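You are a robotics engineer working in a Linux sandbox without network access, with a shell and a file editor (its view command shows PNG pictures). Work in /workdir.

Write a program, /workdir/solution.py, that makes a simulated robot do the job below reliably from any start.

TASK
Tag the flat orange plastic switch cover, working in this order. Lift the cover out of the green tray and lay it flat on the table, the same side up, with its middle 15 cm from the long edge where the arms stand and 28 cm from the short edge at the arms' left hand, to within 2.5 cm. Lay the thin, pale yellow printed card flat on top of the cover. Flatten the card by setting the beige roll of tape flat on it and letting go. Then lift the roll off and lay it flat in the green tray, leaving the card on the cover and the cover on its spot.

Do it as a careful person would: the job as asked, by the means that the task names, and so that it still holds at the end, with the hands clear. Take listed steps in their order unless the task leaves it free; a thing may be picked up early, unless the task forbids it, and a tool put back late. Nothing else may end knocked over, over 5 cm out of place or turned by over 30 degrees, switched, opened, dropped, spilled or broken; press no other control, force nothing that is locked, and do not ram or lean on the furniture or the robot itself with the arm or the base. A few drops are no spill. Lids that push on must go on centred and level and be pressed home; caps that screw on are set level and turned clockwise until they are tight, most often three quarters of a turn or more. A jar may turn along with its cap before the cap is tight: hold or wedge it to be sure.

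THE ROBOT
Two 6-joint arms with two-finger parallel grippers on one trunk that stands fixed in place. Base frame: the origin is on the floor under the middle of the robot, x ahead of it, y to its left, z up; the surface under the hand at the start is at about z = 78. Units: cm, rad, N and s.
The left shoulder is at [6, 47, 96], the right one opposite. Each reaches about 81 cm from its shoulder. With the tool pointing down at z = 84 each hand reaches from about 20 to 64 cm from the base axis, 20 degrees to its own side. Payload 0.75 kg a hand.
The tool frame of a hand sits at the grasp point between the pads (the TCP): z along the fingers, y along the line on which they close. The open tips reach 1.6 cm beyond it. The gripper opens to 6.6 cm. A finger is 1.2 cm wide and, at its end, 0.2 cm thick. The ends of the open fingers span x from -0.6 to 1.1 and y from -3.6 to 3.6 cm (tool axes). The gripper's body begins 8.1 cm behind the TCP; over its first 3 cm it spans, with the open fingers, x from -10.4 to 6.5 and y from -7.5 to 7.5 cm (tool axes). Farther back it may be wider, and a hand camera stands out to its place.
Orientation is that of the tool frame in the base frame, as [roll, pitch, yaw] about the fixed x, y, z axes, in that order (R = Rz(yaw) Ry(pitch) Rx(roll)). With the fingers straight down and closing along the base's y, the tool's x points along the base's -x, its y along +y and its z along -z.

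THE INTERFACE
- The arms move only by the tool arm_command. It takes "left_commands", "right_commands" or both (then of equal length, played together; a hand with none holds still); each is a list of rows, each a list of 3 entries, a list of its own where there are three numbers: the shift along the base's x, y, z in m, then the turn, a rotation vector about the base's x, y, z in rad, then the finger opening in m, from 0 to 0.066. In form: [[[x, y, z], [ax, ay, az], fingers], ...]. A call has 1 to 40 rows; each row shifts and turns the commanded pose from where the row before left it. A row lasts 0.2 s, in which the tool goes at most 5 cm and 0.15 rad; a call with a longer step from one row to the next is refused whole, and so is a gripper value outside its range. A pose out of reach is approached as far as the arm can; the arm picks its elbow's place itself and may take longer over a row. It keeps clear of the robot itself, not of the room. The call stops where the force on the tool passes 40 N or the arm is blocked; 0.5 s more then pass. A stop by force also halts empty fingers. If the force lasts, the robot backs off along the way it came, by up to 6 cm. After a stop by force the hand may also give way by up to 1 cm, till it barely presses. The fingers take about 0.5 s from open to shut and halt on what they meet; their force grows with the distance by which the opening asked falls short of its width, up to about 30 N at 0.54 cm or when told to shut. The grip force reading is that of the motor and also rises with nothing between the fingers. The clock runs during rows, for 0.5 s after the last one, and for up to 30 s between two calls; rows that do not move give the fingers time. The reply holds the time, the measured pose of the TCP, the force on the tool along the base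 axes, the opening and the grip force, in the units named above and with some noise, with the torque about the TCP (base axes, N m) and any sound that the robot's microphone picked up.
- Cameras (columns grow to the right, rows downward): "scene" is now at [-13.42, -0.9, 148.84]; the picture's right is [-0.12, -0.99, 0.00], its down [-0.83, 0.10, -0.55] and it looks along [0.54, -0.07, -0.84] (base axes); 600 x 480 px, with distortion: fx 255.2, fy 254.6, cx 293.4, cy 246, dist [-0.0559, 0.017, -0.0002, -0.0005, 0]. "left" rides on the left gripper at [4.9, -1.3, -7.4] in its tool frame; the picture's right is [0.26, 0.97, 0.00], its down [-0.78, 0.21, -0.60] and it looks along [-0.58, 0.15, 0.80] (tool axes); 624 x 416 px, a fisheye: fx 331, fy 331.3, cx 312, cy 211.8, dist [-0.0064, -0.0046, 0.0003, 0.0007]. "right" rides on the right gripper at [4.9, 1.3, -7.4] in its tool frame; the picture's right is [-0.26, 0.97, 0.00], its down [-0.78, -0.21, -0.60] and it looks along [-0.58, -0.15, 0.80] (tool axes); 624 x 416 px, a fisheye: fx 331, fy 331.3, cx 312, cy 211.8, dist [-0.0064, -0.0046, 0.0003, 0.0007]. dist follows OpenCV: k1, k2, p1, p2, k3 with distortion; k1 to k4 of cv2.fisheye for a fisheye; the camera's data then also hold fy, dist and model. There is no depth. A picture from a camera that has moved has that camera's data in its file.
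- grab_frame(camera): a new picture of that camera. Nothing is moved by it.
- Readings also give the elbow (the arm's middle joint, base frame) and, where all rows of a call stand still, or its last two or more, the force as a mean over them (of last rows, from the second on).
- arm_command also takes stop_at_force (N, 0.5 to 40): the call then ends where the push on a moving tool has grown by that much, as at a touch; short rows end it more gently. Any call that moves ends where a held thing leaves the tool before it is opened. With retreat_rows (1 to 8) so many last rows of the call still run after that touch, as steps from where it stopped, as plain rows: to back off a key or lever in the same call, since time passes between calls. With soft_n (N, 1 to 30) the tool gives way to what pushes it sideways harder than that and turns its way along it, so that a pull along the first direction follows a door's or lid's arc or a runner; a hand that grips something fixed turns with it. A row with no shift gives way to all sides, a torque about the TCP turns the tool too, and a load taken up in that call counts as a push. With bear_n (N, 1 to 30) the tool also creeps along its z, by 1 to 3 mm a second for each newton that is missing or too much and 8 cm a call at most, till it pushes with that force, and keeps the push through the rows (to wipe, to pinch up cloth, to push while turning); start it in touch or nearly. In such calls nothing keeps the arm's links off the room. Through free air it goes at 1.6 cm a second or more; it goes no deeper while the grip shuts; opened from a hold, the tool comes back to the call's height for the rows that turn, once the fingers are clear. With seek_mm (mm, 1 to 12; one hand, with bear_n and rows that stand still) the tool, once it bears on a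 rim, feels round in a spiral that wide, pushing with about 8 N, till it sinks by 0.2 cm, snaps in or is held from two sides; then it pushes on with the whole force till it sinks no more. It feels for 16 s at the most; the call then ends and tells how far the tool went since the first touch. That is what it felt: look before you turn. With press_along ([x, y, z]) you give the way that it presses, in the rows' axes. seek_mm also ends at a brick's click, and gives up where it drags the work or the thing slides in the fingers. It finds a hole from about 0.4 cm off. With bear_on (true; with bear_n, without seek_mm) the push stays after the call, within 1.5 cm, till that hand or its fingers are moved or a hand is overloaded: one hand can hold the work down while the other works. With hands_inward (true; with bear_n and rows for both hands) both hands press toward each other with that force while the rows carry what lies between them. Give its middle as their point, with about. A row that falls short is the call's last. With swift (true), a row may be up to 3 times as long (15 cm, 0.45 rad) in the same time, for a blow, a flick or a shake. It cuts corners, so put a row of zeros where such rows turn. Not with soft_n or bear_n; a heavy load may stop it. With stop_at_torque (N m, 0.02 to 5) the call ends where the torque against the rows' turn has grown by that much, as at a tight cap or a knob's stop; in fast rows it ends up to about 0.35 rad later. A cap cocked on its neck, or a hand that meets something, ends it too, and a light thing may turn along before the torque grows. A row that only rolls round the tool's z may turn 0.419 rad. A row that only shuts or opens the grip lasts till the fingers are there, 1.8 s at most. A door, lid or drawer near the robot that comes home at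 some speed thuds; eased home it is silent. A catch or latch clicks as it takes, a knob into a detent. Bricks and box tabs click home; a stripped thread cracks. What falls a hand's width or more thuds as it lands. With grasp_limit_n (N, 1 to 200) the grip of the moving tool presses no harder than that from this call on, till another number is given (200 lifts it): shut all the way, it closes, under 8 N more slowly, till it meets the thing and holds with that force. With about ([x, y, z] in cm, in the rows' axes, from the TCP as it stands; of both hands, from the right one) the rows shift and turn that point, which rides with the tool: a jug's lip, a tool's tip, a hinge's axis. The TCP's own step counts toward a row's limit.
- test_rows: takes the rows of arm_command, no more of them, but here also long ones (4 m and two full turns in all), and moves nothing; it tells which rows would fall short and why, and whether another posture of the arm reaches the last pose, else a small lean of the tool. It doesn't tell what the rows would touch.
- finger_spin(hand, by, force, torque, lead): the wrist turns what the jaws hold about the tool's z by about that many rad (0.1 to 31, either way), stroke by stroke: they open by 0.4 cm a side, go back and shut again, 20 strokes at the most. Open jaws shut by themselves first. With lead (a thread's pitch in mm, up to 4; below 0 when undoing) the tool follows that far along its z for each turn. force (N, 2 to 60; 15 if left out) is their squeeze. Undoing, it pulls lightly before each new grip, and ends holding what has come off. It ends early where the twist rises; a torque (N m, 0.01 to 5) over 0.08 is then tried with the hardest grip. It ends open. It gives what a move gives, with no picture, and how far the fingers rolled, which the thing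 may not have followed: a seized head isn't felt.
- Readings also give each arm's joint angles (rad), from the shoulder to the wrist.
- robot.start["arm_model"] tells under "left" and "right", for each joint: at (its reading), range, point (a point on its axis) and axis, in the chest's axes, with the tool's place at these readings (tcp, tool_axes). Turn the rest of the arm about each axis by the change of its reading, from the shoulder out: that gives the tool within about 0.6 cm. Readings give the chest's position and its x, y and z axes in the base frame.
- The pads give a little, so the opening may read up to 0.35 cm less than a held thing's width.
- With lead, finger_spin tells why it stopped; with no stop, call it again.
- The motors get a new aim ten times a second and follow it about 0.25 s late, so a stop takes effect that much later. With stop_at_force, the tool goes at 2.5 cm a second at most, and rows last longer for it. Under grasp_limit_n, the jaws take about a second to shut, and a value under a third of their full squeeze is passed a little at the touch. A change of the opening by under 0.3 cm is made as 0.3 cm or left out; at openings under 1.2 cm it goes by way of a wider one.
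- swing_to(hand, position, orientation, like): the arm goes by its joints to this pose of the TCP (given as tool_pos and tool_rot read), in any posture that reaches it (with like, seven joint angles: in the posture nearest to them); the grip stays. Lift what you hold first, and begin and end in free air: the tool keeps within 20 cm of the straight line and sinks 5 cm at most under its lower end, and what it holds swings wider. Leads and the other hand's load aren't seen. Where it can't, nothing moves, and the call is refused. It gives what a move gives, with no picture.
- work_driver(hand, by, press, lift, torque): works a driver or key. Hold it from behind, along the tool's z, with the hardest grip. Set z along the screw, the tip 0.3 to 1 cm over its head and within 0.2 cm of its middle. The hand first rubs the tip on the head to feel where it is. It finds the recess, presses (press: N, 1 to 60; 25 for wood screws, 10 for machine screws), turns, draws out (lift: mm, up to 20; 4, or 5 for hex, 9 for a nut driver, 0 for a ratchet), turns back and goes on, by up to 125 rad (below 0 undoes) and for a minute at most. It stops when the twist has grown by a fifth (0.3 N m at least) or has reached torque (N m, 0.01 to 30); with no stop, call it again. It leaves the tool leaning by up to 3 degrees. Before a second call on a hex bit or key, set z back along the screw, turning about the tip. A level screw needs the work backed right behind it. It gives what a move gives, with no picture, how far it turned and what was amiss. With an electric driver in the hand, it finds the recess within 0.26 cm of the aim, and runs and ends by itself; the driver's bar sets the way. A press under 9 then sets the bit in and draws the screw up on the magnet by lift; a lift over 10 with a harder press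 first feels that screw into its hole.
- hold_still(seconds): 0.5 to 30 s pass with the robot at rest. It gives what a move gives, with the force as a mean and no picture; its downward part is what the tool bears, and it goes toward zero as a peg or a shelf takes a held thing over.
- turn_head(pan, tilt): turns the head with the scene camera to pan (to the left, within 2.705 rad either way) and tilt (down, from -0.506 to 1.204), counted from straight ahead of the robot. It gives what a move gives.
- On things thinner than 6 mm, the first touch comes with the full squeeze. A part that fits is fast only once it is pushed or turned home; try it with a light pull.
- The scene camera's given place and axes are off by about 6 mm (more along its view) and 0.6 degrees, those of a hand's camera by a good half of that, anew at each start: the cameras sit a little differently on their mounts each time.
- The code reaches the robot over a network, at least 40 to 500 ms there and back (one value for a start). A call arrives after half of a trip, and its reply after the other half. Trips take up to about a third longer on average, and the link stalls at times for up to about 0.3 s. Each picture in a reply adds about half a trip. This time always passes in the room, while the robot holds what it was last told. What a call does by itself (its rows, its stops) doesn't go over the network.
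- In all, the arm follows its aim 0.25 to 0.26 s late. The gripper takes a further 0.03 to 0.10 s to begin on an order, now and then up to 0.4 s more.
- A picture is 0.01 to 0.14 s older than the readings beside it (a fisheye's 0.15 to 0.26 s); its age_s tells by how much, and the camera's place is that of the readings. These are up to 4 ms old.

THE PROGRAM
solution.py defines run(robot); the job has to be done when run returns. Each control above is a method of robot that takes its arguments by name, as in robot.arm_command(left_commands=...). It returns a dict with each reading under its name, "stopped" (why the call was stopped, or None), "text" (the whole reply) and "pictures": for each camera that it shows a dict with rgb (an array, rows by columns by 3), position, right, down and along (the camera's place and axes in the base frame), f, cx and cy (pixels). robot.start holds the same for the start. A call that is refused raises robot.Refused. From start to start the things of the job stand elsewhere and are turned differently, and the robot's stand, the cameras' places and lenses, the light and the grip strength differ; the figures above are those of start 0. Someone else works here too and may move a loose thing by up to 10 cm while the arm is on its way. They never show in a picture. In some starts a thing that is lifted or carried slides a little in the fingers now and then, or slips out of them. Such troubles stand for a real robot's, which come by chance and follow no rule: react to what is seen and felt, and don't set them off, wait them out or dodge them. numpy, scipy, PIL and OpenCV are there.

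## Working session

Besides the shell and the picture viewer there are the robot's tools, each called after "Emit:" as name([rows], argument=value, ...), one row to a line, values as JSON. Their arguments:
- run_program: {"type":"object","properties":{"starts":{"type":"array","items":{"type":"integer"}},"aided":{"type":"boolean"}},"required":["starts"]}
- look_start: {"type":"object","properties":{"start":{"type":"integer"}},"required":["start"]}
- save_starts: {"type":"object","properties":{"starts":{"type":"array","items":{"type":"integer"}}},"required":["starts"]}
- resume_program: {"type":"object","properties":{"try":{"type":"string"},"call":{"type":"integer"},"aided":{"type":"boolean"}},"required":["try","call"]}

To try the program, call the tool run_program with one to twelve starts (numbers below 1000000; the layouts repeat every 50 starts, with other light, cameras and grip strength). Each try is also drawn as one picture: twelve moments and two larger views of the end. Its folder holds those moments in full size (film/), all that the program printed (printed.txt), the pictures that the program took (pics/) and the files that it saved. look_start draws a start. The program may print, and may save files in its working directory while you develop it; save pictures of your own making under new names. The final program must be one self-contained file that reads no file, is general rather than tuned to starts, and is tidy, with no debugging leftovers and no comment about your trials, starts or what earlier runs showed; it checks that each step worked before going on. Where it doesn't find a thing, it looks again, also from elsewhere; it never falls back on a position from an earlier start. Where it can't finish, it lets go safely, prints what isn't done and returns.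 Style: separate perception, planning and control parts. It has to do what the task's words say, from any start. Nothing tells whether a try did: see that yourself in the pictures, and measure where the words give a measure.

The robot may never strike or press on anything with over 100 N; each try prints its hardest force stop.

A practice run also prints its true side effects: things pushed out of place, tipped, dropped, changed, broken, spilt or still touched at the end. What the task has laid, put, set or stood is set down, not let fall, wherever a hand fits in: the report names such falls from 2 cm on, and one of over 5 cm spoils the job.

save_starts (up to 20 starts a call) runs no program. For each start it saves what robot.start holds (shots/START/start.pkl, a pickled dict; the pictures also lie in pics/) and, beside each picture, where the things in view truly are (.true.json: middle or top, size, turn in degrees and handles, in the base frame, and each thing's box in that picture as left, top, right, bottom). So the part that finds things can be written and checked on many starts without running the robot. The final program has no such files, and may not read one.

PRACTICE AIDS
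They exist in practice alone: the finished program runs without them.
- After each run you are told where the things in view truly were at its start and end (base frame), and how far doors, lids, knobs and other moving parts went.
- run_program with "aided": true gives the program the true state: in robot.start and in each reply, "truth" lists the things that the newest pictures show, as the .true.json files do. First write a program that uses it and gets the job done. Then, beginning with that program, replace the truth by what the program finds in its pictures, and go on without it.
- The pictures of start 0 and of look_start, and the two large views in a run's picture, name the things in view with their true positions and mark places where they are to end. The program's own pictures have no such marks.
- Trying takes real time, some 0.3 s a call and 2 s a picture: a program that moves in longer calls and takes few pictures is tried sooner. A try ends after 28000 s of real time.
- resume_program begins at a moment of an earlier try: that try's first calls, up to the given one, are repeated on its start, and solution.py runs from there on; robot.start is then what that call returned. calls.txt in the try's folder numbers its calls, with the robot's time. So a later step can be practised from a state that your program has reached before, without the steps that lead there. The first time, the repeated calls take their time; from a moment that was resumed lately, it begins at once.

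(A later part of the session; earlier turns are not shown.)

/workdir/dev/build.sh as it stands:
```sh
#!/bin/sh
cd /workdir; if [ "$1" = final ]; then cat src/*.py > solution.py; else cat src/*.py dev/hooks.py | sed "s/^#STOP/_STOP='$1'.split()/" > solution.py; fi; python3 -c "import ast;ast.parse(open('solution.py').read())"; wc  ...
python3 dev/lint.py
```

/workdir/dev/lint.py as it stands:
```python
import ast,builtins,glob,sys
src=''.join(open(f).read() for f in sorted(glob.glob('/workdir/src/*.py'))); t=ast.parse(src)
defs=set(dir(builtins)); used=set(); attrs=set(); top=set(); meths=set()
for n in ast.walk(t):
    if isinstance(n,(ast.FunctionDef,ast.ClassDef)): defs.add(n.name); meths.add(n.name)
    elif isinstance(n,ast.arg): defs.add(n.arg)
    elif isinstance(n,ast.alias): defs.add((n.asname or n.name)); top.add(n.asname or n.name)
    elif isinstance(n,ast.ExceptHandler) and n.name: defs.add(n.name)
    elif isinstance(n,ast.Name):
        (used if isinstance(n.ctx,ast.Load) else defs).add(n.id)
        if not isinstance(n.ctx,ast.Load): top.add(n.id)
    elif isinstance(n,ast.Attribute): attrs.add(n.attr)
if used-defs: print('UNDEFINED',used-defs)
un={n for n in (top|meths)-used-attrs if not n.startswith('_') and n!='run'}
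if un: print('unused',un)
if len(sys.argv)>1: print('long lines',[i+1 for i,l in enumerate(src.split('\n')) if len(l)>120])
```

```bash
cd /workdir; cat src/40*; cat dev/lg.sh; cat dev/lay.sh
```

```text
HEAD_POSES = ((0.05, 0.95), (0.3, 0.85), (-0.2, 1.05), (0.15, 1.15))
CLEARANCE = {COVER: 2.5, CARD: 2.0, ROLL: 3.8}      # kept around a carried thing, which may slide in the fingers
SOFT_GRIP, FULL_GRIP = 2.0, 200.0                   # limits of the grip's force, in N


@dataclass
class Load:
    """A held thing and its pose in the tool frame."""
    shape: Shape
    pose: Pose

    @property
    def points(self):
        return self.pose.place(self.shape.skeleton)


class Handler:
    """Looks at the things and handles them. Each action begins from a fresh survey and is judged by the next one."""

    def __init__(self, robot):
        self.robot = robot
        self.arms = {side: Arm(robot, side) for side in ("left", "right")}
        self.planners = [arm.planner for arm in self.arms.values()]
        self.surveyed = None    # the scene as the head saw it last
        self.scene = Scene(Pose.flat(30.0, 40.0, TABLE_Z), {})      # the same, corrected by what the hands see
        self.arm = None         # the arm that is down at the table
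        self.load = None
        self.dropped = set()    # things that were last let go in another way than by setting them down

    def around(self, **choice):
        return Surroundings(self.scene, **choice)

    # Looking

    def park(self, but=None):
        for arm in self.arms.values():
            if arm is not but:
                arm.park(self.around())
        self.arm = but

    def survey(self):
        """Takes the arms out of the way and looks at the table from the head."""
        self.park()
        for pan, tilt in HEAD_POSES:
            self.robot.turn_head(pan=pan, tilt=tilt)
            scene = read_scene(self.robot.grab_frame(camera="scene")["pictures"]["scene"], self.surveyed)
            if scene is not None:
                self.surveyed = self.scene = scene
                return scene
        raise Setback("not all things were found on the table")

    def glance(self):
        """A picture from the head, with the working hand marked as hidden."""
        view = View(self.robot.grab_frame(camera="scene")["pictures"]["scene"])
        hide_room(view, self.surveyed.corner)
        tool = self.arm.pose.shifted(self.surveyed.corner.position - self.scene.corner.position)
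        for part in (*HAND_PARTS, *(finger_corners(self.arm.width, side, back=-6.0) for side in (-1, 1))):
            view.hide(silhouette(view, tool.place(part)))
        return view

    def check_unmoved(self, view, *shapes):
        for shape in shapes:
            pose = self.surveyed.poses[shape]
            seen = inspect(view, shape, pose, FROM_HEAD, visible=0.5) if pose.tilt < LEANING_TILT else None
            if seen is not None and flat_distance(seen.position, pose.position) > 1.2:
                raise Setback(f"the {shape.name} has been moved")

    def look(self, shape, doubt):
        """Sees a thing from the hand. A small shift is the cameras' disagreement and moves the whole scene with it."""
        arm, before = self.arm, self.scene.poses[shape]
        sight = arm.view(self.load and 1.05 * self.load.points), arm.reading, arm.planner.bias, shape
        found = locate_level(*sight, before, doubt) if before.tilt < LEANING_TILT else None
        if found is None:
            floor = min(self.scene.support(shape, before.position)[1], TABLE_Z + TRAY.floor)
            found = locate_leaning(*sight, before, doubt, floor)
        if found is None:
            raise Setback(f"the {arm.side} hand doesn't see the {shape.name} where it was")
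        pose, arm.planner.bias = found
        shift = (pose.position - before.position) * [1.0, 1.0, 0.0]
        self.scene = self.scene.shifted(shift if pose.tilt < 0.01 else 0.0).with_pose(shape, pose)

    def approach(self, side, pose, shape, wrist=WRIST_DOWN):
        """Brings an open hand to a pose and has a first look at a thing from there."""
        arm = self.arms[side]
        self.park(but=arm)
        arm.grip(FULL_OPENING)
        arm.planner.shunned.append(pose.axes)
        arm.swing_to(pose, self.around(), wrist)
        self.look(shape, FIRST_LOOK if wrist == WRIST_DOWN else FIRST_LOOK_WRIST_UP)
        self.check_unmoved(self.glance(), shape)
        return arm

    # The cover and the roll

    def holds(self):
        shape = self.load.shape
        thickness = {COVER: COVER.width, ROLL: (ROLL.width - ROLL.hollow.width) / 2, CARD: 0.0}[shape]
        return self.arm.opening == 0.0 and thickness - 0.7 < self.arm.width < min(thickness + 1.5, FULL_OPENING - 0.15)

    def check_hold(self):
        if not self.holds():
            raise Setback(f"the {self.load.shape.name} isn't in the {self.arm.side} hand")

    def pick(self, shape, grip):
        """Takes the thing that the hand has just looked at."""
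        arm = self.arm

        def grasp(back=0.0):
            tool = self.scene.poses[shape] @ grip
            return tool.shifted(-back * tool.axes[:, 2])

        above = (shape.height - grip.place([0.0, 0.0, TIP])[2] + 1.0) / -grip.axes[2, 2]
        arm.glide(grasp(above + 3.0), openings=[grip_opening(shape)])
        for _ in range(4):
            arm.settle(grasp(above), across=0.1)
            self.look(shape, LATER_LOOK)
            if abs(grasp().local(arm.pose.position)[1]) < (0.13 if shape is COVER else 0.4):
                break
        arm.glide(grasp(), speed=1.0)
        if np.linalg.norm(arm.pose.position - grasp().position) > 0.35:
            arm.glide(grasp(), speed=1.0)
        if arm.pose.position[2] - grasp().position[2] > 0.7:
            raise Setback(f"the fingers didn't get down around the {shape.name}")
        arm.grip(0.0)
        held = arm.pose.inverse() @ self.scene.poses[shape]
        self.load = Load(shape, held.shifted([0.0, (grip.inverse().position - held.position)[1], 0.0]))
        self.check_hold()
        self.dropped.add(shape)

    def carry(self, goal):
        """Carries the load in stages to above a tool pose (a function), looking whether it has slid in the fingers."""
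        arm, load = self.arm, self.load
        for _ in range(14):
            around = self.around(without=[load.shape], close=[COVER, CARD])
            path = arm.planner.carry(arm.pose, goal(), load.points, around, CLEARANCE[load.shape])
            if path is None:
                break
            stage = path[:1] if path[0].position[2] - arm.pose.position[2] > 1.1 else path[:7]
            arm.glide(*stage)
            self.check_hold()
            seen = inspect(arm.view(), load.shape, arm.reading @ load.pose, IN_HAND, arm.reading.place([0.0, 0.0, TIP]))
            load.pose = load.pose if seen is None else arm.reading.inverse() @ seen
            if len(stage) == len(path):
                return
        raise Setback(f"no way was found to carry the {load.shape.name}")

    def put(self, leg):
        """Carries the load to a leg's end, corrects its place by what the head sees, and sets it down."""
        arm, load, shape = self.arm, self.load, self.load.shape
        target = self.surveyed.corner.local(leg.place.position)

        def goal():
            around = self.around(without=[shape], close=[COVER, CARD])
            return landing(arm.planner, around, shape, load.pose, leg, self.scene.corner.place(target))

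        self.carry(goal)
        view, believed = self.glance(), arm.pose @ load.pose
        seen = inspect(view, shape, believed.shifted(self.surveyed.corner.position - self.scene.corner.position), FROM_HEAD)
        if seen is not None and flat_distance(seen.position, believed.position) < 4.0:
            self.scene = self.surveyed.shifted((believed.position - seen.position) * [1.0, 1.0, 0.0])
        arm.settle(goal().raised(1.2), tolerance=0.5, across=0.5)
        arm.touch_down()
        self.check_hold()
        self.scene = self.scene.with_pose(shape, Pose(self.scene.corner.place(target), leg.place.axes))
        arm.grip(grip_opening(shape))
        self.load = None
        self.dropped.discard(shape)
        arm.glide(arm.pose.shifted(-7.0 * arm.pose.axes[:, 2]), speed=1.2)

    def bring(self, shape, position, yaw=None):
        """Brings a thing to a position, or to where the other arm can take it on."""
        for _ in range(2):      # a thing that turns out to lean needs another plan
            leg = plan_transfer(self.planners, self.scene, shape, position, yaw)
            if leg is None:
                raise Blocked(f"no way was found to move the {shape.name}")
            self.scene = self.scene.with_pose(shape, leg.pick)
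            self.approach(leg.side, viewpoint(leg.pick.axes @ leg.grip.axes, self.scene.top(shape)), shape)
            if abs(self.scene.poses[shape].tilt - leg.pick.tilt) < 0.1:
                break
        self.pick(shape, leg.grip)
        self.put(leg)

    def clear_roll(self):
        position = plan_clearing(self.planners, self.scene)
        if position is None:
            raise Setback("no free place was found for the roll")
        self.bring(ROLL, position)

    # The card

    def approach_card(self, choice):
        """Has a first look at the card for a planned stroke."""
        if choice.cost == np.inf:
            raise Blocked("no way was found to get at the card")
        stroke = choice.then
        return self.approach(stroke.side, viewpoint(stroke.axes, self.scene.poses[CARD].position), CARD)

    def stroke_start(self, stroke):
        return at_finger(self.scene.poses[CARD].position + stroke.point, stroke.axes)

    def slide_card(self, choice):
        """Presses on the card and slides it, together with the cover if it lies on that."""
        arm, stroke = self.approach_card(choice), choice.then
        arm.glide(self.stroke_start(stroke).raised(3.5), openings=[0.0])
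        arm.settle(self.stroke_start(stroke).raised(1.0), tolerance=0.5, across=0.5)
        arm.touch_down()
        self.look(CARD, LATER_LOOK)
        arm.rub(stroke.shift)
        arm.rise(5.0)

    def nudge_card(self):
        """Pushes the card by its edge toward the middle of the cover."""
        choice = plan_nudge(self.planners, self.scene)
        arm = self.approach_card(choice)
        stroke = nudge(arm.planner, self.scene, choice.then.axes).then
        if stroke is None:
            raise Setback("there's no room to push the card")
        arm.glide(self.stroke_start(stroke).raised(4.5), openings=[0.0])
        arm.settle(self.stroke_start(stroke))
        if self.scene.poses[CARD].tilt > 0.01:
            arm.touch_down()
            arm.rub(stroke.shift)
        else:
            arm.settle(self.stroke_start(stroke).shifted(stroke.shift), tolerance=0.4, across=0.4, speed=0.4)
        arm.glide(arm.pose.shifted(-1.5 * unit(stroke.shift)).raised(0.5), speed=0.8)
        arm.glide(arm.pose.shifted(-6.0 * arm.pose.axes[:, 2]))

    def take_card(self, pinch):
        """Takes the overhanging card by its faces."""
        azimuth = azimuth_of(pinch.opened)
        forward = heading(azimuth)
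        arm = self.approach("left", pinch.opened.shifted(-5.0 * forward).raised(5.0), CARD, WRIST_UP)

        def replanned():
            choice = cheapest(pinch_choices(arm.planner, self.scene, [azimuth], [pinch.dip]))
            if choice.then is None or self.scene.poses[CARD].tilt > 0.01:
                raise Setback("no way was found to take the card")
            return choice.then

        arm.settle(replanned().opened.shifted(-3.0 * forward), tolerance=0.4, across=0.4)
        self.look(CARD, LATER_LOOK)
        pinch = replanned()
        arm.settle(pinch.opened, tolerance=0.3, speed=1.0)
        held = pinch.grip.inverse().shifted(arm.pose.local(pinch.opened.position) * [1.0, 0.0, 1.0])
        arm.glide(arm.pose.shifted(pinch.shut.position - pinch.opened.position), openings=[1.4])
        arm.grip(0.0)
        if not shows_card(arm.view(), arm.reading @ held):
            raise Setback("the card isn't in the left hand")
        self.load = Load(CARD, held)

    def lay_card(self):
        """Carries the card over the cover, rests its far end there, and lowers its near end in a grip that gives."""
        arm, grip = self.arm, self.load.pose.inverse()
        arm.planner.bias = Bias(np.eye(3), 0.0)
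        self.scene = self.surveyed
        laying = plan_laying(arm.planner, self.scene, grip).then
        path = laying and arm.planner.carry(arm.pose, laying.viewpoint(), self.load.points, self.around(without=[CARD]),
                                            CLEARANCE[CARD], WRIST_UP)
        if path is None:
            raise Setback("no way was found to carry the card to the cover")
        arm.glide(*path)
        self.look(COVER, FIRST_LOOK_WRIST_UP)
        laying = plan_laying(arm.planner, self.scene, grip, laying.azimuth + np.radians([0, -7, 7])).then
        if laying is None:
            raise Setback("no way was found to lay the card")
        arm.glide(laying.tool().raised(2.5))
        arm.settle(laying.tool().raised(0.3), speed=1.0)
        arm.limit_grip(SOFT_GRIP)
        arm.glide(*map(laying.tool, np.linspace(6.0, CARD_RELEASE, 6)), speed=0.5)
        self.load = None
        arm.glide(laying.tool(0.0, FULL_OPENING), openings=[FULL_OPENING], speed=0.4)
        arm.limit_grip(FULL_GRIP)
        arm.glide(arm.pose.shifted(-3.0 * heading(laying.azimuth)), speed=0.8)
        self.scene = self.scene.with_pose(CARD, laying.card)
        arm.glide(arm.pose.shifted(-2.0 * heading(laying.azimuth)).raised(6.0))

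    def move_card(self):
        """Takes the card and lays it on the cover if it stands out far enough; else slides it toward the edge."""
        pinch, drag = plan_pinch(self.planners[0], self.scene), plan_drag(self.planners, self.scene)
        if pinch.cost < drag.cost + 1.0:
            self.take_card(pinch.then)
            self.lay_card()
        else:
            self.slide_card(drag)

    def let_go(self):
        """After a setback: sets down whatever is still held, opens the hand and takes it up."""
        arm = self.arm
        if arm is None:
            return
        if self.load is not None and self.holds():
            shape = self.load.shape
            if shape is CARD:
                arm.limit_grip(SOFT_GRIP)
            points = np.array([[0.0, 0.0, TIP]]) if shape is CARD else self.load.points
            arm.glide(arm.pose.raised(-arm.planner.descent(arm.pose, points, self.around(without=[shape]))), speed=1.0)
            if shape is not CARD:
                arm.touch_down()
        self.load = None
        if arm.opening == 0.0:
            arm.grip(min(FULL_OPENING, arm.width + 2.5))
        arm.limit_grip(FULL_GRIP)
        arm.glide(arm.pose.shifted(-4.0 * arm.pose.axes[:, 2]), speed=1.0)
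        arm.rise(5.0)


class Job:
    """Decides from each survey what has to be done next."""

    def __init__(self, robot):
        self.handler = Handler(robot)
        self.flattened = False
        self.left_to_do = "everything"

    def next_action(self, scene):
        """What isn't done yet, and the action that serves it; None when all is done."""
        handler = self.handler
        off_spot = scene.spot - scene.poses[COVER].position * [1.0, 1.0, 0.0] - TABLE_Z * UP
        laid = scene.overlaps(CARD, COVER)
        weighted = scene.overlaps(ROLL, CARD) or scene.overlaps(ROLL, COVER)
        flat = scene.lies_on(CARD) is COVER and scene.apart(CARD, COVER) < (2.2 if self.flattened or weighted else 1.5)
        if flat and scene.lies_on(ROLL) is COVER and scene.apart(ROLL, CARD) < 2.2 and ROLL not in handler.dropped:
            self.flattened = True
        elif not laid:
            self.flattened = False

        if weighted and not flat:
            return "taking the roll out of the way", handler.clear_roll
        if not laid and (np.linalg.norm(off_spot) > 1.3 or COVER in handler.dropped):
            return "laying the cover on its spot", lambda: handler.bring(COVER, scene.spot, scene.poses[CARD].yaw + 0.8)
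        if not laid:
            return "laying the card on the cover", handler.move_card
        if not flat:
            return "getting the card flat on the cover", handler.nudge_card
        if np.linalg.norm(off_spot) > 1.8 and not weighted:
            point = (scene.top(COVER) - scene.poses[CARD].position) / 2
            return "getting the cover back on its spot", lambda: handler.slide_card(
                plan_slide(handler.planners, scene, point, off_spot))
        if not self.flattened:
            middle = (scene.top(COVER) + scene.poses[CARD].position) / 2
            return "flattening the card with the roll", lambda: handler.bring(ROLL, middle)
        well = scene.poses[TRAY].place([0.0, 0.0, TRAY.floor])
        if flat_distance(scene.poses[ROLL].position, well) > 2.8 or ROLL in handler.dropped or not scene.lies_on(ROLL):
            return "laying the roll in the tray", lambda: handler.bring(ROLL, well)
        return None

    def advance(self):
        """Surveys the table and carries out one action. Tells whether the job is done."""
        step = self.next_action(self.handler.survey())
        if step is None:
            return True
        self.left_to_do, action = step
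        try:
            action()
        except Blocked:
            if self.handler.scene.lies_on(ROLL) is not TABLE:
                raise
            self.handler.clear_roll()
        for planner in self.handler.planners:
            planner.shunned.clear()
        return False


def run(robot):
    job = Job(robot)
    failures = 0
    for _ in range(30):
        try:
            if job.advance():
                print("Done.")
                return
            failures = 0
        except (Setback, robot.Refused) as trouble:
            print(f"Setback: {trouble}")
            failures += 1
            with suppress(Setback, robot.Refused):
                job.handler.let_go()
            if failures == 6:
                break
    with suppress(Setback, robot.Refused):
        job.handler.park()
    print(f"Not done: {job.left_to_do}, and what follows it.")
#!/bin/sh
# lg.sh rundir from to : condensed log
f=/workdir/runs/$1/dbg.txt; [ -f $f ] || f=/workdir/runs/$1/printed.txt
python3 - "$f" "${2:-0}" "${3:-9999}" "${4:-}" <<'P'
import sys,re
n=0; last={}
for l in open(sys.argv[1]):
    l=l.rstrip(); m=re.match(r'\s*(?:\[|pic |!! )(\d+)',l)
    if m: n=int(m.group(1))
    if l.lstrip().startswith('pic'):
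        out=[]
        for name,val in re.findall(r'(cover|card|roll|tray)T(\[.*?\]y-?\d+t\d+z\[.*?\])',l):
            if last.get(name)!=val: out.append(name+val)
            last[name]=val
        l=' '.join(l.split()[:3])+' '+' '.join(out)
    if int(sys.argv[2])<=n<=int(sys.argv[3]):
        if sys.argv[4]!='v' and re.match(r'\s*\[',l) and ('settle' in l or 'rise' in l or 'grip 6.6' in l): continue
        print(re.sub(r'  +',' ',l)[:200])
P
#!/bin/sh
for d in "$@"; do echo "== $d"; sed -n '/shows_card/,/SURVEY/p' /workdir/runs/$d/dbg.txt | grep -v "settle\|grip\|rise err\|shows_card" | sed 's/ rollT.*//; s/  */ /g; s/t0z\[78.0, 79.8\]//; s/coverT/C/; s/cardT/K/; s/pic //' | awk '{k=$0; sub(/^ [0-9]+ [a-z]+/,"",k); if (k!=p) print; if ($0 ~ /C\[/) p=k}' | cut -c1-150; done
```

```bash
cd /workdir; dev/build.sh; ls runs
```

```text
1903 solution.py
003_start0
004_start0
005_start0
006_start1
006_start2
006_start3
006_start4
007_start0
008_start1
008_start2
009_start0
010_start1
010_start2
010_start3
010_start4
010_start5
010_start6
011_start1
011_start3
011_start4
011_start5
012_start1
012_start3
012_start4
012_start5
012_start7
012_start8
013_start4
014_start3
015_start4
016_start3
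```

Emit:
run_program(starts=[3,4,5,7,8], aided=true)

```text
start 3: the program ran to its end; ended at 208 s after 125 calls; force stops 0; side effects: none; picture: runs/017_start3/film.png
truly, at the start (base frame, cm): blank switch cover middle [41.9, -30.0, 79.7], turned 0.0 degrees; moulder table top [50.0, -25.0, 78.0], turned 0.0 degrees; head route card middle [57.7, 18.3, 78.0], turned -43.0 degrees; tape roll middle [35.7, 14.7, 80.4], turned -13.0 degrees; moulder good tray top [41.9, -30.0, 78.8], turned 0.0 degrees; moulder good tray middle [41.9, -30.0, 81.0], turned 0.0 degrees; measuring jug middle [44.9, -55.0, 85.2], turned 90.0 degrees
truly, at the end (base frame, cm): blank switch cover middle [45.6, -3.2, 78.9], turned 16.0 degrees; moulder table top [50.0, -25.0, 78.0], turned 0.0 degrees; head route card middle [44.6, -3.0, 79.8], turned 22.0 degrees; tape roll middle [41.4, -29.6, 81.2], turned -7.0 degrees; moulder good tray top [41.9, -30.0, 78.8], turned 0.0 degrees; measuring jug middle [44.9, -55.0, 85.2], turned 90.0 degrees; moulder good tray middle [41.9, -30.0, 81.0], turned 0.0 degrees
Done.

start 4: the program ran to its end; ended at 308 s after 170 calls; force stops 0; side effects: none; picture: runs/017_start4/film.png
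truly, at the start (base frame, cm): blank switch cover middle [52.2, -35.0, 79.7], turned 0.0 degrees; moulder table top [50.0, -30.0, 78.0], turned 0.0 degrees; head route card middle [61.8, 15.0, 78.0], turned -9.0 degrees; tape roll middle [40.2, 9.4, 80.4], turned 128.0 degrees; moulder good tray top [52.2, -35.0, 78.8], turned 0.0 degrees; moulder good tray middle [52.2, -35.0, 81.0], turned 0.0 degrees
truly, at the end (base frame, cm): blank switch cover middle [45.4, -7.8, 78.9], turned 32.0 degrees; moulder table top [50.0, -30.0, 78.0], turned 0.0 degrees; head route card middle [45.3, -7.7, 79.8], turned 30.0 degrees; tape roll middle [52.7, -34.9, 81.2], turned 171.0 degrees; moulder good tray top [52.2, -35.0, 78.8], turned 0.0 degrees; measuring jug middle [55.2, -60.0, 85.2], turned 90.0 degrees; moulder good tray middle [52.2, -35.0, 81.0], turned 0.0 degrees
Setback: the left hand doesn't see the card where it was | Setback: the left hand doesn't see the card where it was | Done.

start 5: the program ran to its end; ended at 247 s after 151 calls; force stops 0; side effects: none; picture: runs/017_start5/film.png
truly, at the start (base frame, cm): blank switch cover middle [47.5, -30.0, 79.7], turned 0.0 degrees; moulder table top [50.0, -25.0, 78.0], turned 0.0 degrees; head route card middle [60.4, 19.2, 78.0], turned 171.0 degrees; tape roll middle [41.5, 9.0, 80.4], turned -179.0 degrees; moulder good tray top [47.5, -30.0, 78.8], turned 0.0 degrees; moulder good tray middle [47.5, -30.0, 81.0], turned 0.0 degrees; measuring jug middle [50.5, -55.0, 85.2], turned 90.0 degrees
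truly, at the end (base frame, cm): blank switch cover middle [44.3, -2.2, 78.9], turned 45.0 degrees; moulder table top [50.0, -25.0, 78.0], turned 0.0 degrees; head route card middle [44.1, -2.1, 79.8], turned -139.0 degrees; tape roll middle [47.3, -29.8, 81.2], turned 178.0 degrees; moulder good tray top [47.5, -30.0, 78.8], turned 0.0 degrees; measuring jug middle [50.5, -55.0, 85.2], turned 90.0 degrees; moulder good tray middle [47.5, -30.0, 81.0], turned 0.0 degrees
Setback: the left hand doesn't see the card where it was | Done.

start 7: the program ran to its end; ended at 247 s after 128 calls; force stops 0; side effects: none; picture: runs/017_start7/film.png
truly, at the start (base frame, cm): blank switch cover middle [45.0, -26.7, 79.7], turned 0.0 degrees; moulder table top [50.0, -25.0, 78.0], turned 0.0 degrees; head route card middle [63.6, 17.5, 78.0], turned -119.0 degrees; tape roll middle [45.9, 14.3, 80.4], turned 35.0 degrees; moulder good tray top [45.0, -26.7, 78.8], turned 0.0 degrees; moulder good tray middle [45.0, -26.7, 81.0], turned 0.0 degrees
truly, at the end (base frame, cm): blank switch cover middle [45.0, -2.9, 78.9], turned 88.0 degrees; moulder table top [50.0, -25.0, 78.0], turned 0.0 degrees; head route card middle [46.0, -4.3, 79.8], turned -86.0 degrees; tape roll middle [44.5, -26.8, 81.2], turned 40.0 degrees; moulder good tray top [45.0, -26.7, 78.8], turned 0.0 degrees; measuring jug middle [48.0, -51.7, 85.2], turned 90.0 degrees; moulder good tray middle [45.0, -26.7, 81.0], turned 0.0 degrees
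Done.

start 8: the program ran to its end; ended at 275 s after 146 calls; force stops 3, the hardest at 44 N; side effects: none; picture: runs/017_start8/film.png
truly, at the start (base frame, cm): blank switch cover middle [50.0, -30.3, 79.7], turned 0.0 degrees; moulder table top [55.0, -20.0, 78.0], turned 0.0 degrees; head route card middle [68.7, 17.5, 78.0], turned 111.0 degrees; tape roll middle [46.2, 15.0, 80.4], turned 166.0 degrees; moulder good tray top [50.0, -30.3, 78.8], turned 0.0 degrees; moulder good tray middle [50.0, -30.3, 81.0], turned 0.0 degrees
truly, at the end (base frame, cm): blank switch cover middle [50.5, 2.8, 78.9], turned 45.0 degrees; moulder table top [55.0, -20.0, 78.0], turned 0.0 degrees; head route card middle [58.6, 25.5, 78.0], turned 105.0 degrees; tape roll middle [46.2, 15.0, 80.4], turned 166.0 degrees; moulder good tray top [50.0, -30.3, 78.8], turned 0.0 degrees; measuring jug middle [53.0, -55.3, 85.2], turned 90.0 degrees; moulder good tray middle [50.0, -30.3, 81.0], turned 0.0 degrees
Setback: the left hand doesn't see the card where it was | Setback: the left hand doesn't see the card where it was | Setback: the left arm was stopped: stopped in row 2 (left hand): the f | Setback: the left hand doesn't see the card where it was | Setback: the left arm was stopped: stopped in row 5 (left hand): the f | Setback: the left hand doesn't see the card where it was
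```

```bash
cd /workdir; dev/lg.sh 017_start8 30 150
```

```text
pic 30 scene cover[50.5, 2.8, 78.9]y45t0z[78.0, 79.8]
SURVEY corner [36.29 30.8 78. ]y-1 tray[ 15.15 -60.43 0. ]y0 cover[ 15.49 -27.28 0. ]y45 card[ 34.03 -12.05 0. ]y-68 roll[ 11.04 -15.09 0. ]y1
STEP laying the card on the cover
PINCH None
DRAG 11.6 (array([-7.89, 8.28, 0. ]), np.float64(34.0))
 [32 t57] l at[65.9 22.96 84.5 ] w6.59 swing_to err[-0.24 0.13 -1.79][ 0.7 2.1 -0.3] q [ 0.37 0.82 1.11 0.08 0.66 -1.71]
pic 33 left 
 locate card exp [70.1 18.15 78. ]y-69 -> [69.68 16.94 78. ]y-69 lean[3.4 2.5 4.5] rise1.54 vis0.92 m0.88 odd3.2
pic 34 scene 
 inspect card rel [ 0.07 -0.05 0. ][ 0. -0. -0.4] vis0.83 m1.00 odd0.1
 [35 t61] l at[67.54 15.64 82.45] w0.00 slide_card err[-0.11 0.2 -0.37][0.2 0.2 0. ]
 [42 t71] l at[67.16 15.71 81.3 ] w0.00 touch_down F [18.37, -9.32, 12.26]
pic 43 left card[68.2, 17.7, 78.0]y111t0z[78.0, 78.0]
 locate card exp [69.68 16.94 78. ]y-69 -> None nofit
 locate card exp [69.68 16.94 78. ]y-69 -> None nofit
Setback: the left hand doesn't see the card where it was
 [44 t75] l at[67.28 15.69 82.01] w2.30 grip 2.5 0.0
 [46 t78] l at[64.17 17.24 82.23] w2.50 let_go err[-1.16 0.6 -3.15][1.3 3.8 0.7]
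pic 50 scene card[64.8, 19.4, 78.0]y112t0z[78.0, 78.0]
SURVEY corner [36.29 30.8 78. ]y-1 tray[ 15.13 -60.44 0. ]y0 cover[ 15.49 -27.28 0. ]y45 card[ 30.11 -10.22 0. ]y-66 roll[ 11.04 -15.1 0. ]y1
STEP laying the card on the cover
PINCH None
DRAG 10.3 (array([-8. , 6.41, 0. ]), np.float64(22.0))
 [52 t94] l at[60.41 22.88 85.02] w6.56 swing_to err[-0.34 0.2 -1.32][0.3 1.2 0. ] q [ 0.41 0.73 1.21 0.02 0.84 -0.05]
pic 53 left 
 locate card exp [66.21 20.05 78. ]y-67 -> [64.6 18.85 78. ]y-67 lean[-2.6 3.1 3.5] rise-0.31 vis0.82 m1.00 odd1.1
pic 54 scene 
 inspect card rel [0.01 0. 0. ][-0. -0. 0.1] vis0.73 m0.98 odd0.0
 [55 t97] l at[63.31 17.55 82.75] w0.00 slide_card err[-0.1 0.1 -0.4][-0. 0. 0.1]
 [58 t103] l at[63.64 17.26 79.87] w0.00 touch_down F [-3.21, 2.16, 7.48]
pic 59 left card[64.9, 19.3, 78.0]y112t0z[78.0, 78.0]
 locate card exp [64.6 18.85 78. ]y-67 -> [64.62 18.53 78. ]y-67 lean[-2.6 3.7 3.5] rise-0.32 vis0.55 m1.00 odd0.5
 [63 t113] l at[55.7 23.51 79.83] w0.00 rub [-8. 6.41 0. ]
pic 67 scene card[56.8, 25.7, 78.0]y113t0z[78.0, 78.0]
SURVEY corner [36.3 31.13 78. ]y-1 tray[ 15.41 -60.7 0. ]y1 cover[ 15.6 -27.54 0. ]y46 card[21.96 -4.24 0. ]y-66 roll[ 11.09 -15.38 0. ]y-5
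STEP laying the card on the cover
PINCH az-80 dip8 grip[-6.14 2.93 0. ] cost7.6
DRAG 8.1 (array([-3.95, 0.37, 0. ]), np.float64(10.0))
 [71 t132] l at[55.49 37.51 86.61] w6.59 swing_to err[-2.15 -0.18 1.56][-0.1 1. 3.7] q [-0.21 0.83 1.59 -1.65 -1.45 2.31]
pic 72 left 
 locate card exp [58.16 26.41 78. ]y-67 -> [54.85 23.63 78. ]y-67 lean[1.5 0.8 5.8] rise1.26 vis0.68 m1.00 odd0.4
pic 73 scene 
 inspect card rel [0.01 0.02 0. ][ 0. -0. -0.3] vis1.00 m1.00 odd0.0
pic 75 left 
 locate card exp [54.85 23.63 78. ]y-67 -> None nofit
 locate card exp [54.85 23.63 78. ]y-67 -> None vis0.94 m0.95 odd0.2
Setback: the left hand doesn't see the card where it was
 [77 t140] l at[53.75 36.85 80.47] w6.59 let_go err[-0.08 -0.22 -0.12][-0. 0.2 -0.3]
pic 81 scene 
SURVEY corner [36.3 31.13 78. ]y-1 tray[ 15.41 -60.7 0. ]y0 cover[ 15.6 -27.55 0. ]y46 card[21.94 -4.21 0. ]y-66 roll[ 11.09 -15.39 0. ]y1
STEP laying the card on the cover
PINCH az-65 dip8 grip[-6.25 2.18 0. ] cost8.0
DRAG 8.9 (array([-3.93, 0.35, 0. ]), np.float64(10.0))
 [83 t156] l at[54.89 36.94 84.88] w6.59 swing_to err[-0.95 -0.23 -0.17][0.1 1.6 1.3] q [-0.19 0.77 1.81 -1.43 -1.3 2.15]
pic 84 left 
 locate card exp [58.14 26.45 78. ]y-68 -> [55.36 23.21 78. ]y-68 lean[2.4 0.9 5.8] rise1.20 vis0.53 m1.00 odd0.6
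pic 85 scene 
 inspect card rel [0.04 0.01 0. ][ 0. -0. 0.5] vis1.00 m1.00 odd0.0
pic 87 left 
 locate card exp [55.36 23.21 78. ]y-68 -> [56.34 22.67 78. ]y-70 lean[2.3 0.3 5.8] rise0.47 vis0.82 m0.97 odd3.7
 !! 93 arm_command stopped=stopped in row 2 (left hand): the force on the tool passed its limit at 40 N (the readings are from after the stop); the commanded pose is now the measured one [('stops so f
Setback: the left arm was stopped: stopped in row 2 (left hand): the force on the tool passed its limit at 40 N (the readings are from after the stop); the commanded pose is now the measured one
 !! 94 arm_command stopped=None [('stops so far', '1, the hardest at 40 N')]
 !! 95 arm_command stopped=None [('stops so far', '1, the hardest at 40 N')]
 [95 t171] l at[54.71 33.17 79.48] w6.59 let_go err[-0.17 -0.17 -1.02][-0.2 1.2 0. ]
 !! 96 arm_command stopped=None [('stops so far', '1, the hardest at 40 N')]
 !! 97 arm_command stopped=None [('stops so far', '1, the hardest at 40 N')]
 !! 98 turn_head stopped=None [('stops so far', '1, the hardest at 40 N')]
pic 99 scene 
SURVEY corner [36.29 30.92 78. ]y-1 tray[ 15.27 -60.52 0. ]y0 cover[ 15.54 -27.37 0. ]y46 card[21.95 -4.05 0. ]y-66 roll[ 11.06 -15.2 0. ]y-2
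STEP laying the card on the cover
PINCH az-65 dip8 grip[-6.25 2.18 0. ] cost8.6
DRAG 9.1 (array([-3.94, 0.19, 0. ]), np.float64(10.0))
 !! 100 arm_command stopped=None [('stops so far', '1, the hardest at 40 N')]
 !! 101 arm_command stopped=None [('stops so far', '1, the hardest at 40 N')]
 [101 t187] l at[54.79 37.03 85.38] w6.59 swing_to err[-1.07 -0.13 0.33][0.2 1. 2.1] q [-0.19 0.75 1.84 -1.41 -1.29 2.14]
pic 102 left 
 locate card exp [58.16 26.44 78. ]y-68 -> [55.36 23.24 78. ]y-68 lean[2.5 0.9 5.9] rise1.20 vis0.54 m1.00 odd0.6
pic 103 scene 
 inspect card rel [0.03 0.01 0. ][ 0. -0. 0.6] vis1.00 m1.00 odd0.1
 !! 104 arm_command stopped=None [('stops so far', '1, the hardest at 40 N')]
pic 105 left 
 locate card exp [55.36 23.24 78. ]y-68 -> None nofit
 locate card exp [55.36 23.24 78. ]y-68 -> None vis0.81 m0.96 odd0.4
Setback: the left hand doesn't see the card where it was
 !! 106 arm_command stopped=None [('stops so far', '1, the hardest at 40 N')]
 !! 107 arm_command stopped=None [('stops so far', '1, the hardest at 40 N')]
 [107 t194] l at[52.28 35.84 80.75] w6.59 let_go err[ 0.03 -0.21 0.12][-0.4 -0.1 -0.2]
 !! 108 arm_command stopped=None [('stops so far', '1, the hardest at 40 N')]
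 !! 109 arm_command stopped=None [('stops so far', '1, the hardest at 40 N')]
 !! 110 turn_head stopped=None [('stops so far', '1, the hardest at 40 N')]
pic 111 scene 
SURVEY corner [36.3 31.13 78. ]y-1 tray[ 15.41 -60.7 0. ]y1 cover[ 15.61 -27.55 0. ]y46 card[21.94 -4.23 0. ]y-66 roll[ 11.08 -15.38 0. ]y-2
STEP laying the card on the cover
PINCH az-80 dip20 grip[-6.11 2.88 0. ] cost9.5
DRAG 9.1 (array([-3.93, 0.37, 0. ]), np.float64(10.0))
 !! 112 arm_command stopped=None [('stops so far', '1, the hardest at 40 N')]
 !! 113 arm_command stopped=None [('stops so far', '1, the hardest at 40 N')]
 [113 t211] l at[56.72 36.85 84.34] w6.59 swing_to err[-1.03 -0.14 -0.53][0. 1.3 1.2] q [-0.17 0.83 1.5 -1.82 -1.32 2.44]
pic 114 left 
 locate card exp [58.14 26.42 78. ]y-67 -> [54.62 23.81 78. ]y-67 lean[1.2 0.3 5.1] rise1.28 vis0.52 m1.00 odd0.3
pic 115 scene 
 inspect card rel [0.02 0.04 0. ][ 0. -0. 0.3] vis1.00 m1.00 odd0.1
 !! 116 arm_command stopped=None [('stops so far', '1, the hardest at 40 N')]
pic 117 left 
 locate card exp [54.62 23.81 78. ]y-67 -> [55.33 23.24 78. ]y-69 lean[ 2.1 -0. 5.1] rise1.06 vis0.76 m1.00 odd1.4
 !! 118 arm_command stopped=None [('stops so far', '1, the hardest at 40 N')]
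 !! 119 arm_command stopped=stopped in row 5 (left hand): the force on the tool passed its limit at 44 N (the readings are from after the stop); the commanded pose is now the measured one [('stops so 
Setback: the left arm was stopped: stopped in row 5 (left hand): the force on the tool passed its limit at 44 N (the readings are from after the stop); the commanded pose is now the measured one
 !! 120 arm_command stopped=None [('stops so far', '2, the hardest at 44 N')]
 !! 121 arm_command stopped=stopped in row 5 (left hand): the force on the tool passed its limit at 40 N (the readings are from after the stop); the commanded pose is now the measured one [('stops so 
 !! 122 arm_command stopped=None [('stops so far', '3, the hardest at 44 N')]
 !! 123 turn_head stopped=None [('stops so far', '3, the hardest at 44 N')]
pic 124 scene card[58.6, 25.5, 78.0]y105t0z[78.0, 78.0]
SURVEY corner [36.3 31.13 78. ]y-1 tray[ 15.4 -60.71 0. ]y1 cover[ 15.6 -27.55 0. ]y46 card[23.72 -4.44 0. ]y-74 roll[ 11.1 -15.39 0. ]y-0
STEP laying the card on the cover
PINCH az-50 dip8 grip[-6.41 1.92 0. ] cost10.5
DRAG 10.3 (array([0.01, 0.68, 0. ]), np.float64(10.0))
 !! 125 arm_command stopped=None [('stops so far', '3, the hardest at 44 N')]
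 !! 126 arm_command stopped=None [('stops so far', '3, the hardest at 44 N')]
 [126 t236] l at[56.24 36.41 85.06] w6.56 swing_to err[-0.95 0.06 0.01][0.3 1.8 1.4] q [-0.11 0.7 1.97 -1.09 -1.16 2.01]
pic 127 left 
 locate card exp [59.92 26.18 78. ]y-75 -> [58.59 22.26 78. ]y-75 lean[0.7 1. 6.1] rise1.39 vis0.48 m1.00 odd0.3
pic 128 scene 
 inspect card rel [ 0.01 -0.09 0. ][ 0. 0. -1.3] vis1.00 m0.99 odd0.1
 !! 129 arm_command stopped=None [('stops so far', '3, the hardest at 44 N')]
pic 130 left 
 locate card exp [58.59 22.26 78. ]y-75 -> None nofit
 locate card exp [58.59 22.26 78. ]y-75 -> None vis0.68 m0.94 odd0.6
Setback: the left hand doesn't see the card where it was
 !! 131 arm_command stopped=None [('stops so far', '3, the hardest at 44 N')]
 !! 132 arm_command stopped=None [('stops so far', '3, the hardest at 44 N')]
 [132 t244] l at[54.55 33.89 80.64] w6.56 let_go err[ 0.08 -0.18 0.19][-0. -0.4 -0.1]
 !! 133 arm_command stopped=None [('stops so far', '3, the hardest at 44 N')]
 !! 134 arm_command stopped=None [('stops so far', '3, the hardest at 44 N')]
 !! 135 turn_head stopped=None [('stops so far', '3, the hardest at 44 N')]
pic 136 scene 
SURVEY corner [36.29 30.92 78. ]y-1 tray[ 15.27 -60.52 0. ]y0 cover[ 15.55 -27.38 0. ]y45 card[23.71 -4.27 0. ]y-74 roll[ 11.07 -15.19 0. ]y-2
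STEP laying the card on the cover
PINCH az-65 dip14 grip[-6.32 2.38 0. ] cost10.9
DRAG 10.8 (array([-1.7 , 0.55, 0. ]), np.float64(10.0))
 !! 137 arm_command stopped=None [('stops so far', '3, the hardest at 44 N')]
 !! 138 arm_command stopped=None [('stops so far', '3, the hardest at 44 N')]
 [138 t260] l at[57.93 36.68 84.37] w6.56 swing_to err[-0.89 -0.03 -0.61][0.4 1.3 1. ] q [-0.16 0.79 1.68 -1.51 -1.19 2.29]
pic 139 left 
 locate card exp [59.92 26.18 78. ]y-75 -> [57.92 20.18 78. ]y-75 lean[-6.1 1.4 2.9] rise1.82 vis0.52 m0.97 odd1.4
pic 140 scene 
 inspect card rel [ 0.01 -0.13 0. ][ 0. 0. -1.8] vis1.00 m0.99 odd0.1
 !! 141 arm_command stopped=None [('stops so far', '3, the hardest at 44 N')]
pic 142 left 
 locate card exp [57.92 20.18 78. ]y-75 -> None nofit
 locate card exp [57.92 20.18 78. ]y-75 -> [59.05 21.35 79.34]y-64t10.8 lean[-6.1 1.4 2.9] rise2.66 vis0.74 m0.75 odd0.6
Setback: no way was found to take the card
 !! 143 arm_command stopped=None [('stops so far', '3, the hardest at 44 N')]
 !! 144 arm_command stopped=None [('stops so far', '3, the hardest at 44 N')]
 [144 t268] l at[55.88 32.37 81.68] w6.56 let_go err[ 0.02 -0.25 0.11][-0.2 0. -0. ]
 !! 145 arm_command stopped=None [('stops so far', '3, the hardest at 44 N')]
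 !! 146 arm_command stopped=None [('stops so far', '3, the hardest at 44 N')]
Not done: laying the card on the cover, and what follows it.
```

```bash
cd /workdir; for r in 4 5; do echo == $r; dev/lg.sh 017_start$r | grep -B7 -A3 Setback; done
```

```text
== 4
pic 38 scene 
 inspect card rel [-0.03 0.08 0. ][ 0. -0. -0.6] vis0.91 m1.00 odd0.1
 [39 t60] l at[59.88 13.53 82.77] w0.00 slide_card err[-0.09 0.22 -0.21][ 0.2 0.2 -0.4]
 [42 t66] l at[60.16 13.08 79.5 ] w0.00 touch_down F [-5.57, 4.62, 8.34]
pic 43 left card[61.9, 14.9, 78.0]y-9t0z[78.0, 78.0]
 locate card exp [61.72 14.89 78. ]y-8 -> None nofit
 locate card exp [61.72 14.89 78. ]y-8 -> None nofit
Setback: the left hand doesn't see the card where it was
 [44 t71] l at[60.38 12.94 80.04] w2.48 grip 2.5 0.0
 [46 t74] l at[58.53 14.1 82.09] w2.50 let_go err[-0.46 0.35 -1.62][0.8 1.8 0. ]
pic 50 scene card[60.5, 15.8, 78.0]y-9t0z[78.0, 78.0]
--
pic 54 scene 
 inspect card rel [-0.02 -0.07 0. ][ 0. -0. -0.4] vis0.68 m1.00 odd0.1
 [55 t93] l at[58.98 14.26 82.73] w0.00 slide_card err[-0.12 0.08 -0.42][ 0.3 -0. -0.4]
 [58 t99] l at[59.33 14.04 79.72] w0.00 touch_down F [0.02, 0.8, 8.75]
pic 59 left card[60.6, 15.7, 78.0]y-9t0z[78.0, 78.0]
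 locate card exp [60.26 15.59 78. ]y-9 -> None nofit
 locate card exp [60.26 15.59 78. ]y-9 -> None nofit
Setback: the left hand doesn't see the card where it was
 [60 t104] l at[59.33 13.99 79.78] w2.50 grip 2.5 0.0
 [62 t107] l at[57.62 14.97 82.19] w2.50 let_go err[-0.35 0.19 -1.27][ 0.7 1.3 -0.1]
pic 66 scene card[60.4, 16.3, 78.0]y-10t0z[78.0, 78.0]
== 5
pic 37 scene 
 inspect card rel [-0.1 0.53 0. ][ 0. -0. 7.3] vis0.62 m0.97 odd0.0
 [38 t53] l at[58.86 17.76 83.23] w0.00 slide_card err[-0.35 -0.24 0.08][-0.2 0. 0.2]
 [41 t59] l at[59.62 17.63 79.82] w0.00 touch_down F [-6.94, 2.89, 8.14]
pic 42 left card[51.4, 18.7, 78.0]y171t0z[78.0, 78.0]
 locate card exp [60.36 19.42 78. ]y-9 -> None nofit
 locate card exp [60.36 19.42 78. ]y-9 -> None nofit
Setback: the left hand doesn't see the card where it was
 [43 t62] l at[59.21 16.89 79.83] w2.42 grip 2.5 0.1
 [45 t65] l at[58.33 18.3 83.38] w2.50 let_go err[ 0.46 0.64 -0.14][ 0.3 -0.1 0.5]
pic 49 scene 
```

```bash
cd /workdir; python3 dev/R.py 3 0.8 017_start8:33,43,72,75,87,105 017_start4:43,59 017_start5:42; cat dev/fr.py
```

```text
# replays logged finds: fr.py list RUNGLOB... | fr.py show cols scale run:n,n ...
exec(open('/workdir/dev/R.py').read().split("if __name__")[0])
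from multiprocessing import Pool
SH={s.name:s for s in (COVER,CARD,ROLL,TRAY)}
def cases(run):
    P=load(run)
    for n,name,cam,hid,ep,sw,h,t,piv,res in pickle.load(open(rdir(run)+'/finds.pkl','rb')):
        if n not in P: continue
        def mk(n=n,cam=cam,hid=hid):
            v=View(pic(P[n])); v.camera=Pose(*cam)
            old=np.unpackbits(hid)[:v.hidden.size].reshape(v.hidden.shape)>0
            if v.fisheye:
                r=P[n]['reply']; side=P[n]['camera']
            v.hidden=old
            return v
        yield n,SH[name],mk,Expectation(Pose(*ep),sw,h,t,piv),res and Pose(*res),P[n]
def draw(im,v,sh,pose,col):
    for pts in [sh.corners]+([ROLL.hollow.rim(ROLL.height)] if sh is ROLL else []):
        for x,y in outline_pixels(v,pose.place(pts),160): cv2.circle(im,(int(round(x)),int(round(y))),0,col,-1)
def allfits(v,sh,e):
    got=[]; g=globals(); m=g['match']
    def spy(*a): r=m(*a); got.append((r,a[2])); return r
    g['match']=spy
    try: r=find(v,sh,e)
    finally: g['match']=m
    return r,got
def desc(s,e):
    rel=e.pose.inverse()@s.pose
    return f"vis{s.visible:.2f} m{s.matched:.2f} odd{s.oddness:.1f} d{rel.position.round(1)} r{np.degrees(turn_vector(rel.axes)).round(0)}"
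def one(a):
    run,thr=a; out=[]; tot=0
    for n,sh,mk,e,res,E in cases(run):
        if E['camera']=='scene' and e.sideways!=FROM_HEAD.sideways: continue
        tot+=1; r,got=allfits(mk(),sh,e)
        if r is None or r.matched<thr or r.oddness>2.5:
            b=max(got,key=lambda x:x[0].merit)[0] if got else None
            out.append(f"{os.path.basename(run)}:{n} {E['camera'][0]} {sh.name} t{e.tilt} "+('OK '+desc(r,e) if r else 'NONE '+(desc(b,e) if b else '')))
    return tot,out
if __name__=='__main__':
    if sys.argv[1]=='list':
        runs=sorted(sum([glob.glob('/workdir/runs/'+a) for a in sys.argv[3:]],[])); T=0;B=0
        with Pool(2) as p:
            for t,o in p.map(one,[(r,float(sys.argv[2])) for r in runs]):
                T+=t;B+=len(o)
                if o: print('\n'.join(o))
        print(B,'of',T)
    else:
        ims=[]
        for a in sys.argv[4:]:
            run,ns=a.split(':'); ns=[int(n) for n in ns.split(',')]
            for n,sh,mk,e,res,E in cases(run):
                if n not in ns or (E['camera']=='scene' and e.sideways!=FROM_HEAD.sideways): continue
                v=mk(); im=cv2.imread(E['file']); r,got=allfits(v,sh,e)
                im[v.hidden]=im[v.hidden]//2+np.array([60,0,0],np.uint8)
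                draw(im,v,sh,e.pose,(255,255,0))
                if got:
                    b,px=max(got,key=lambda x:x[0].merit)
                    for x,y in px: im[int(np.clip(round(y),0,v.rows-1)),int(np.clip(round(x),0,v.columns-1))]=(255,0,255)
                    draw(im,v,sh,b.pose,(0,255,0) if r else (0,0,255)); print(run,n,sh.name,'OK' if r else 'NONE',desc(b,e))
                ims.append((f'{run[-7:]}:{n}',im))
        montage(ims,int(sys.argv[2]),float(sys.argv[3]))
```

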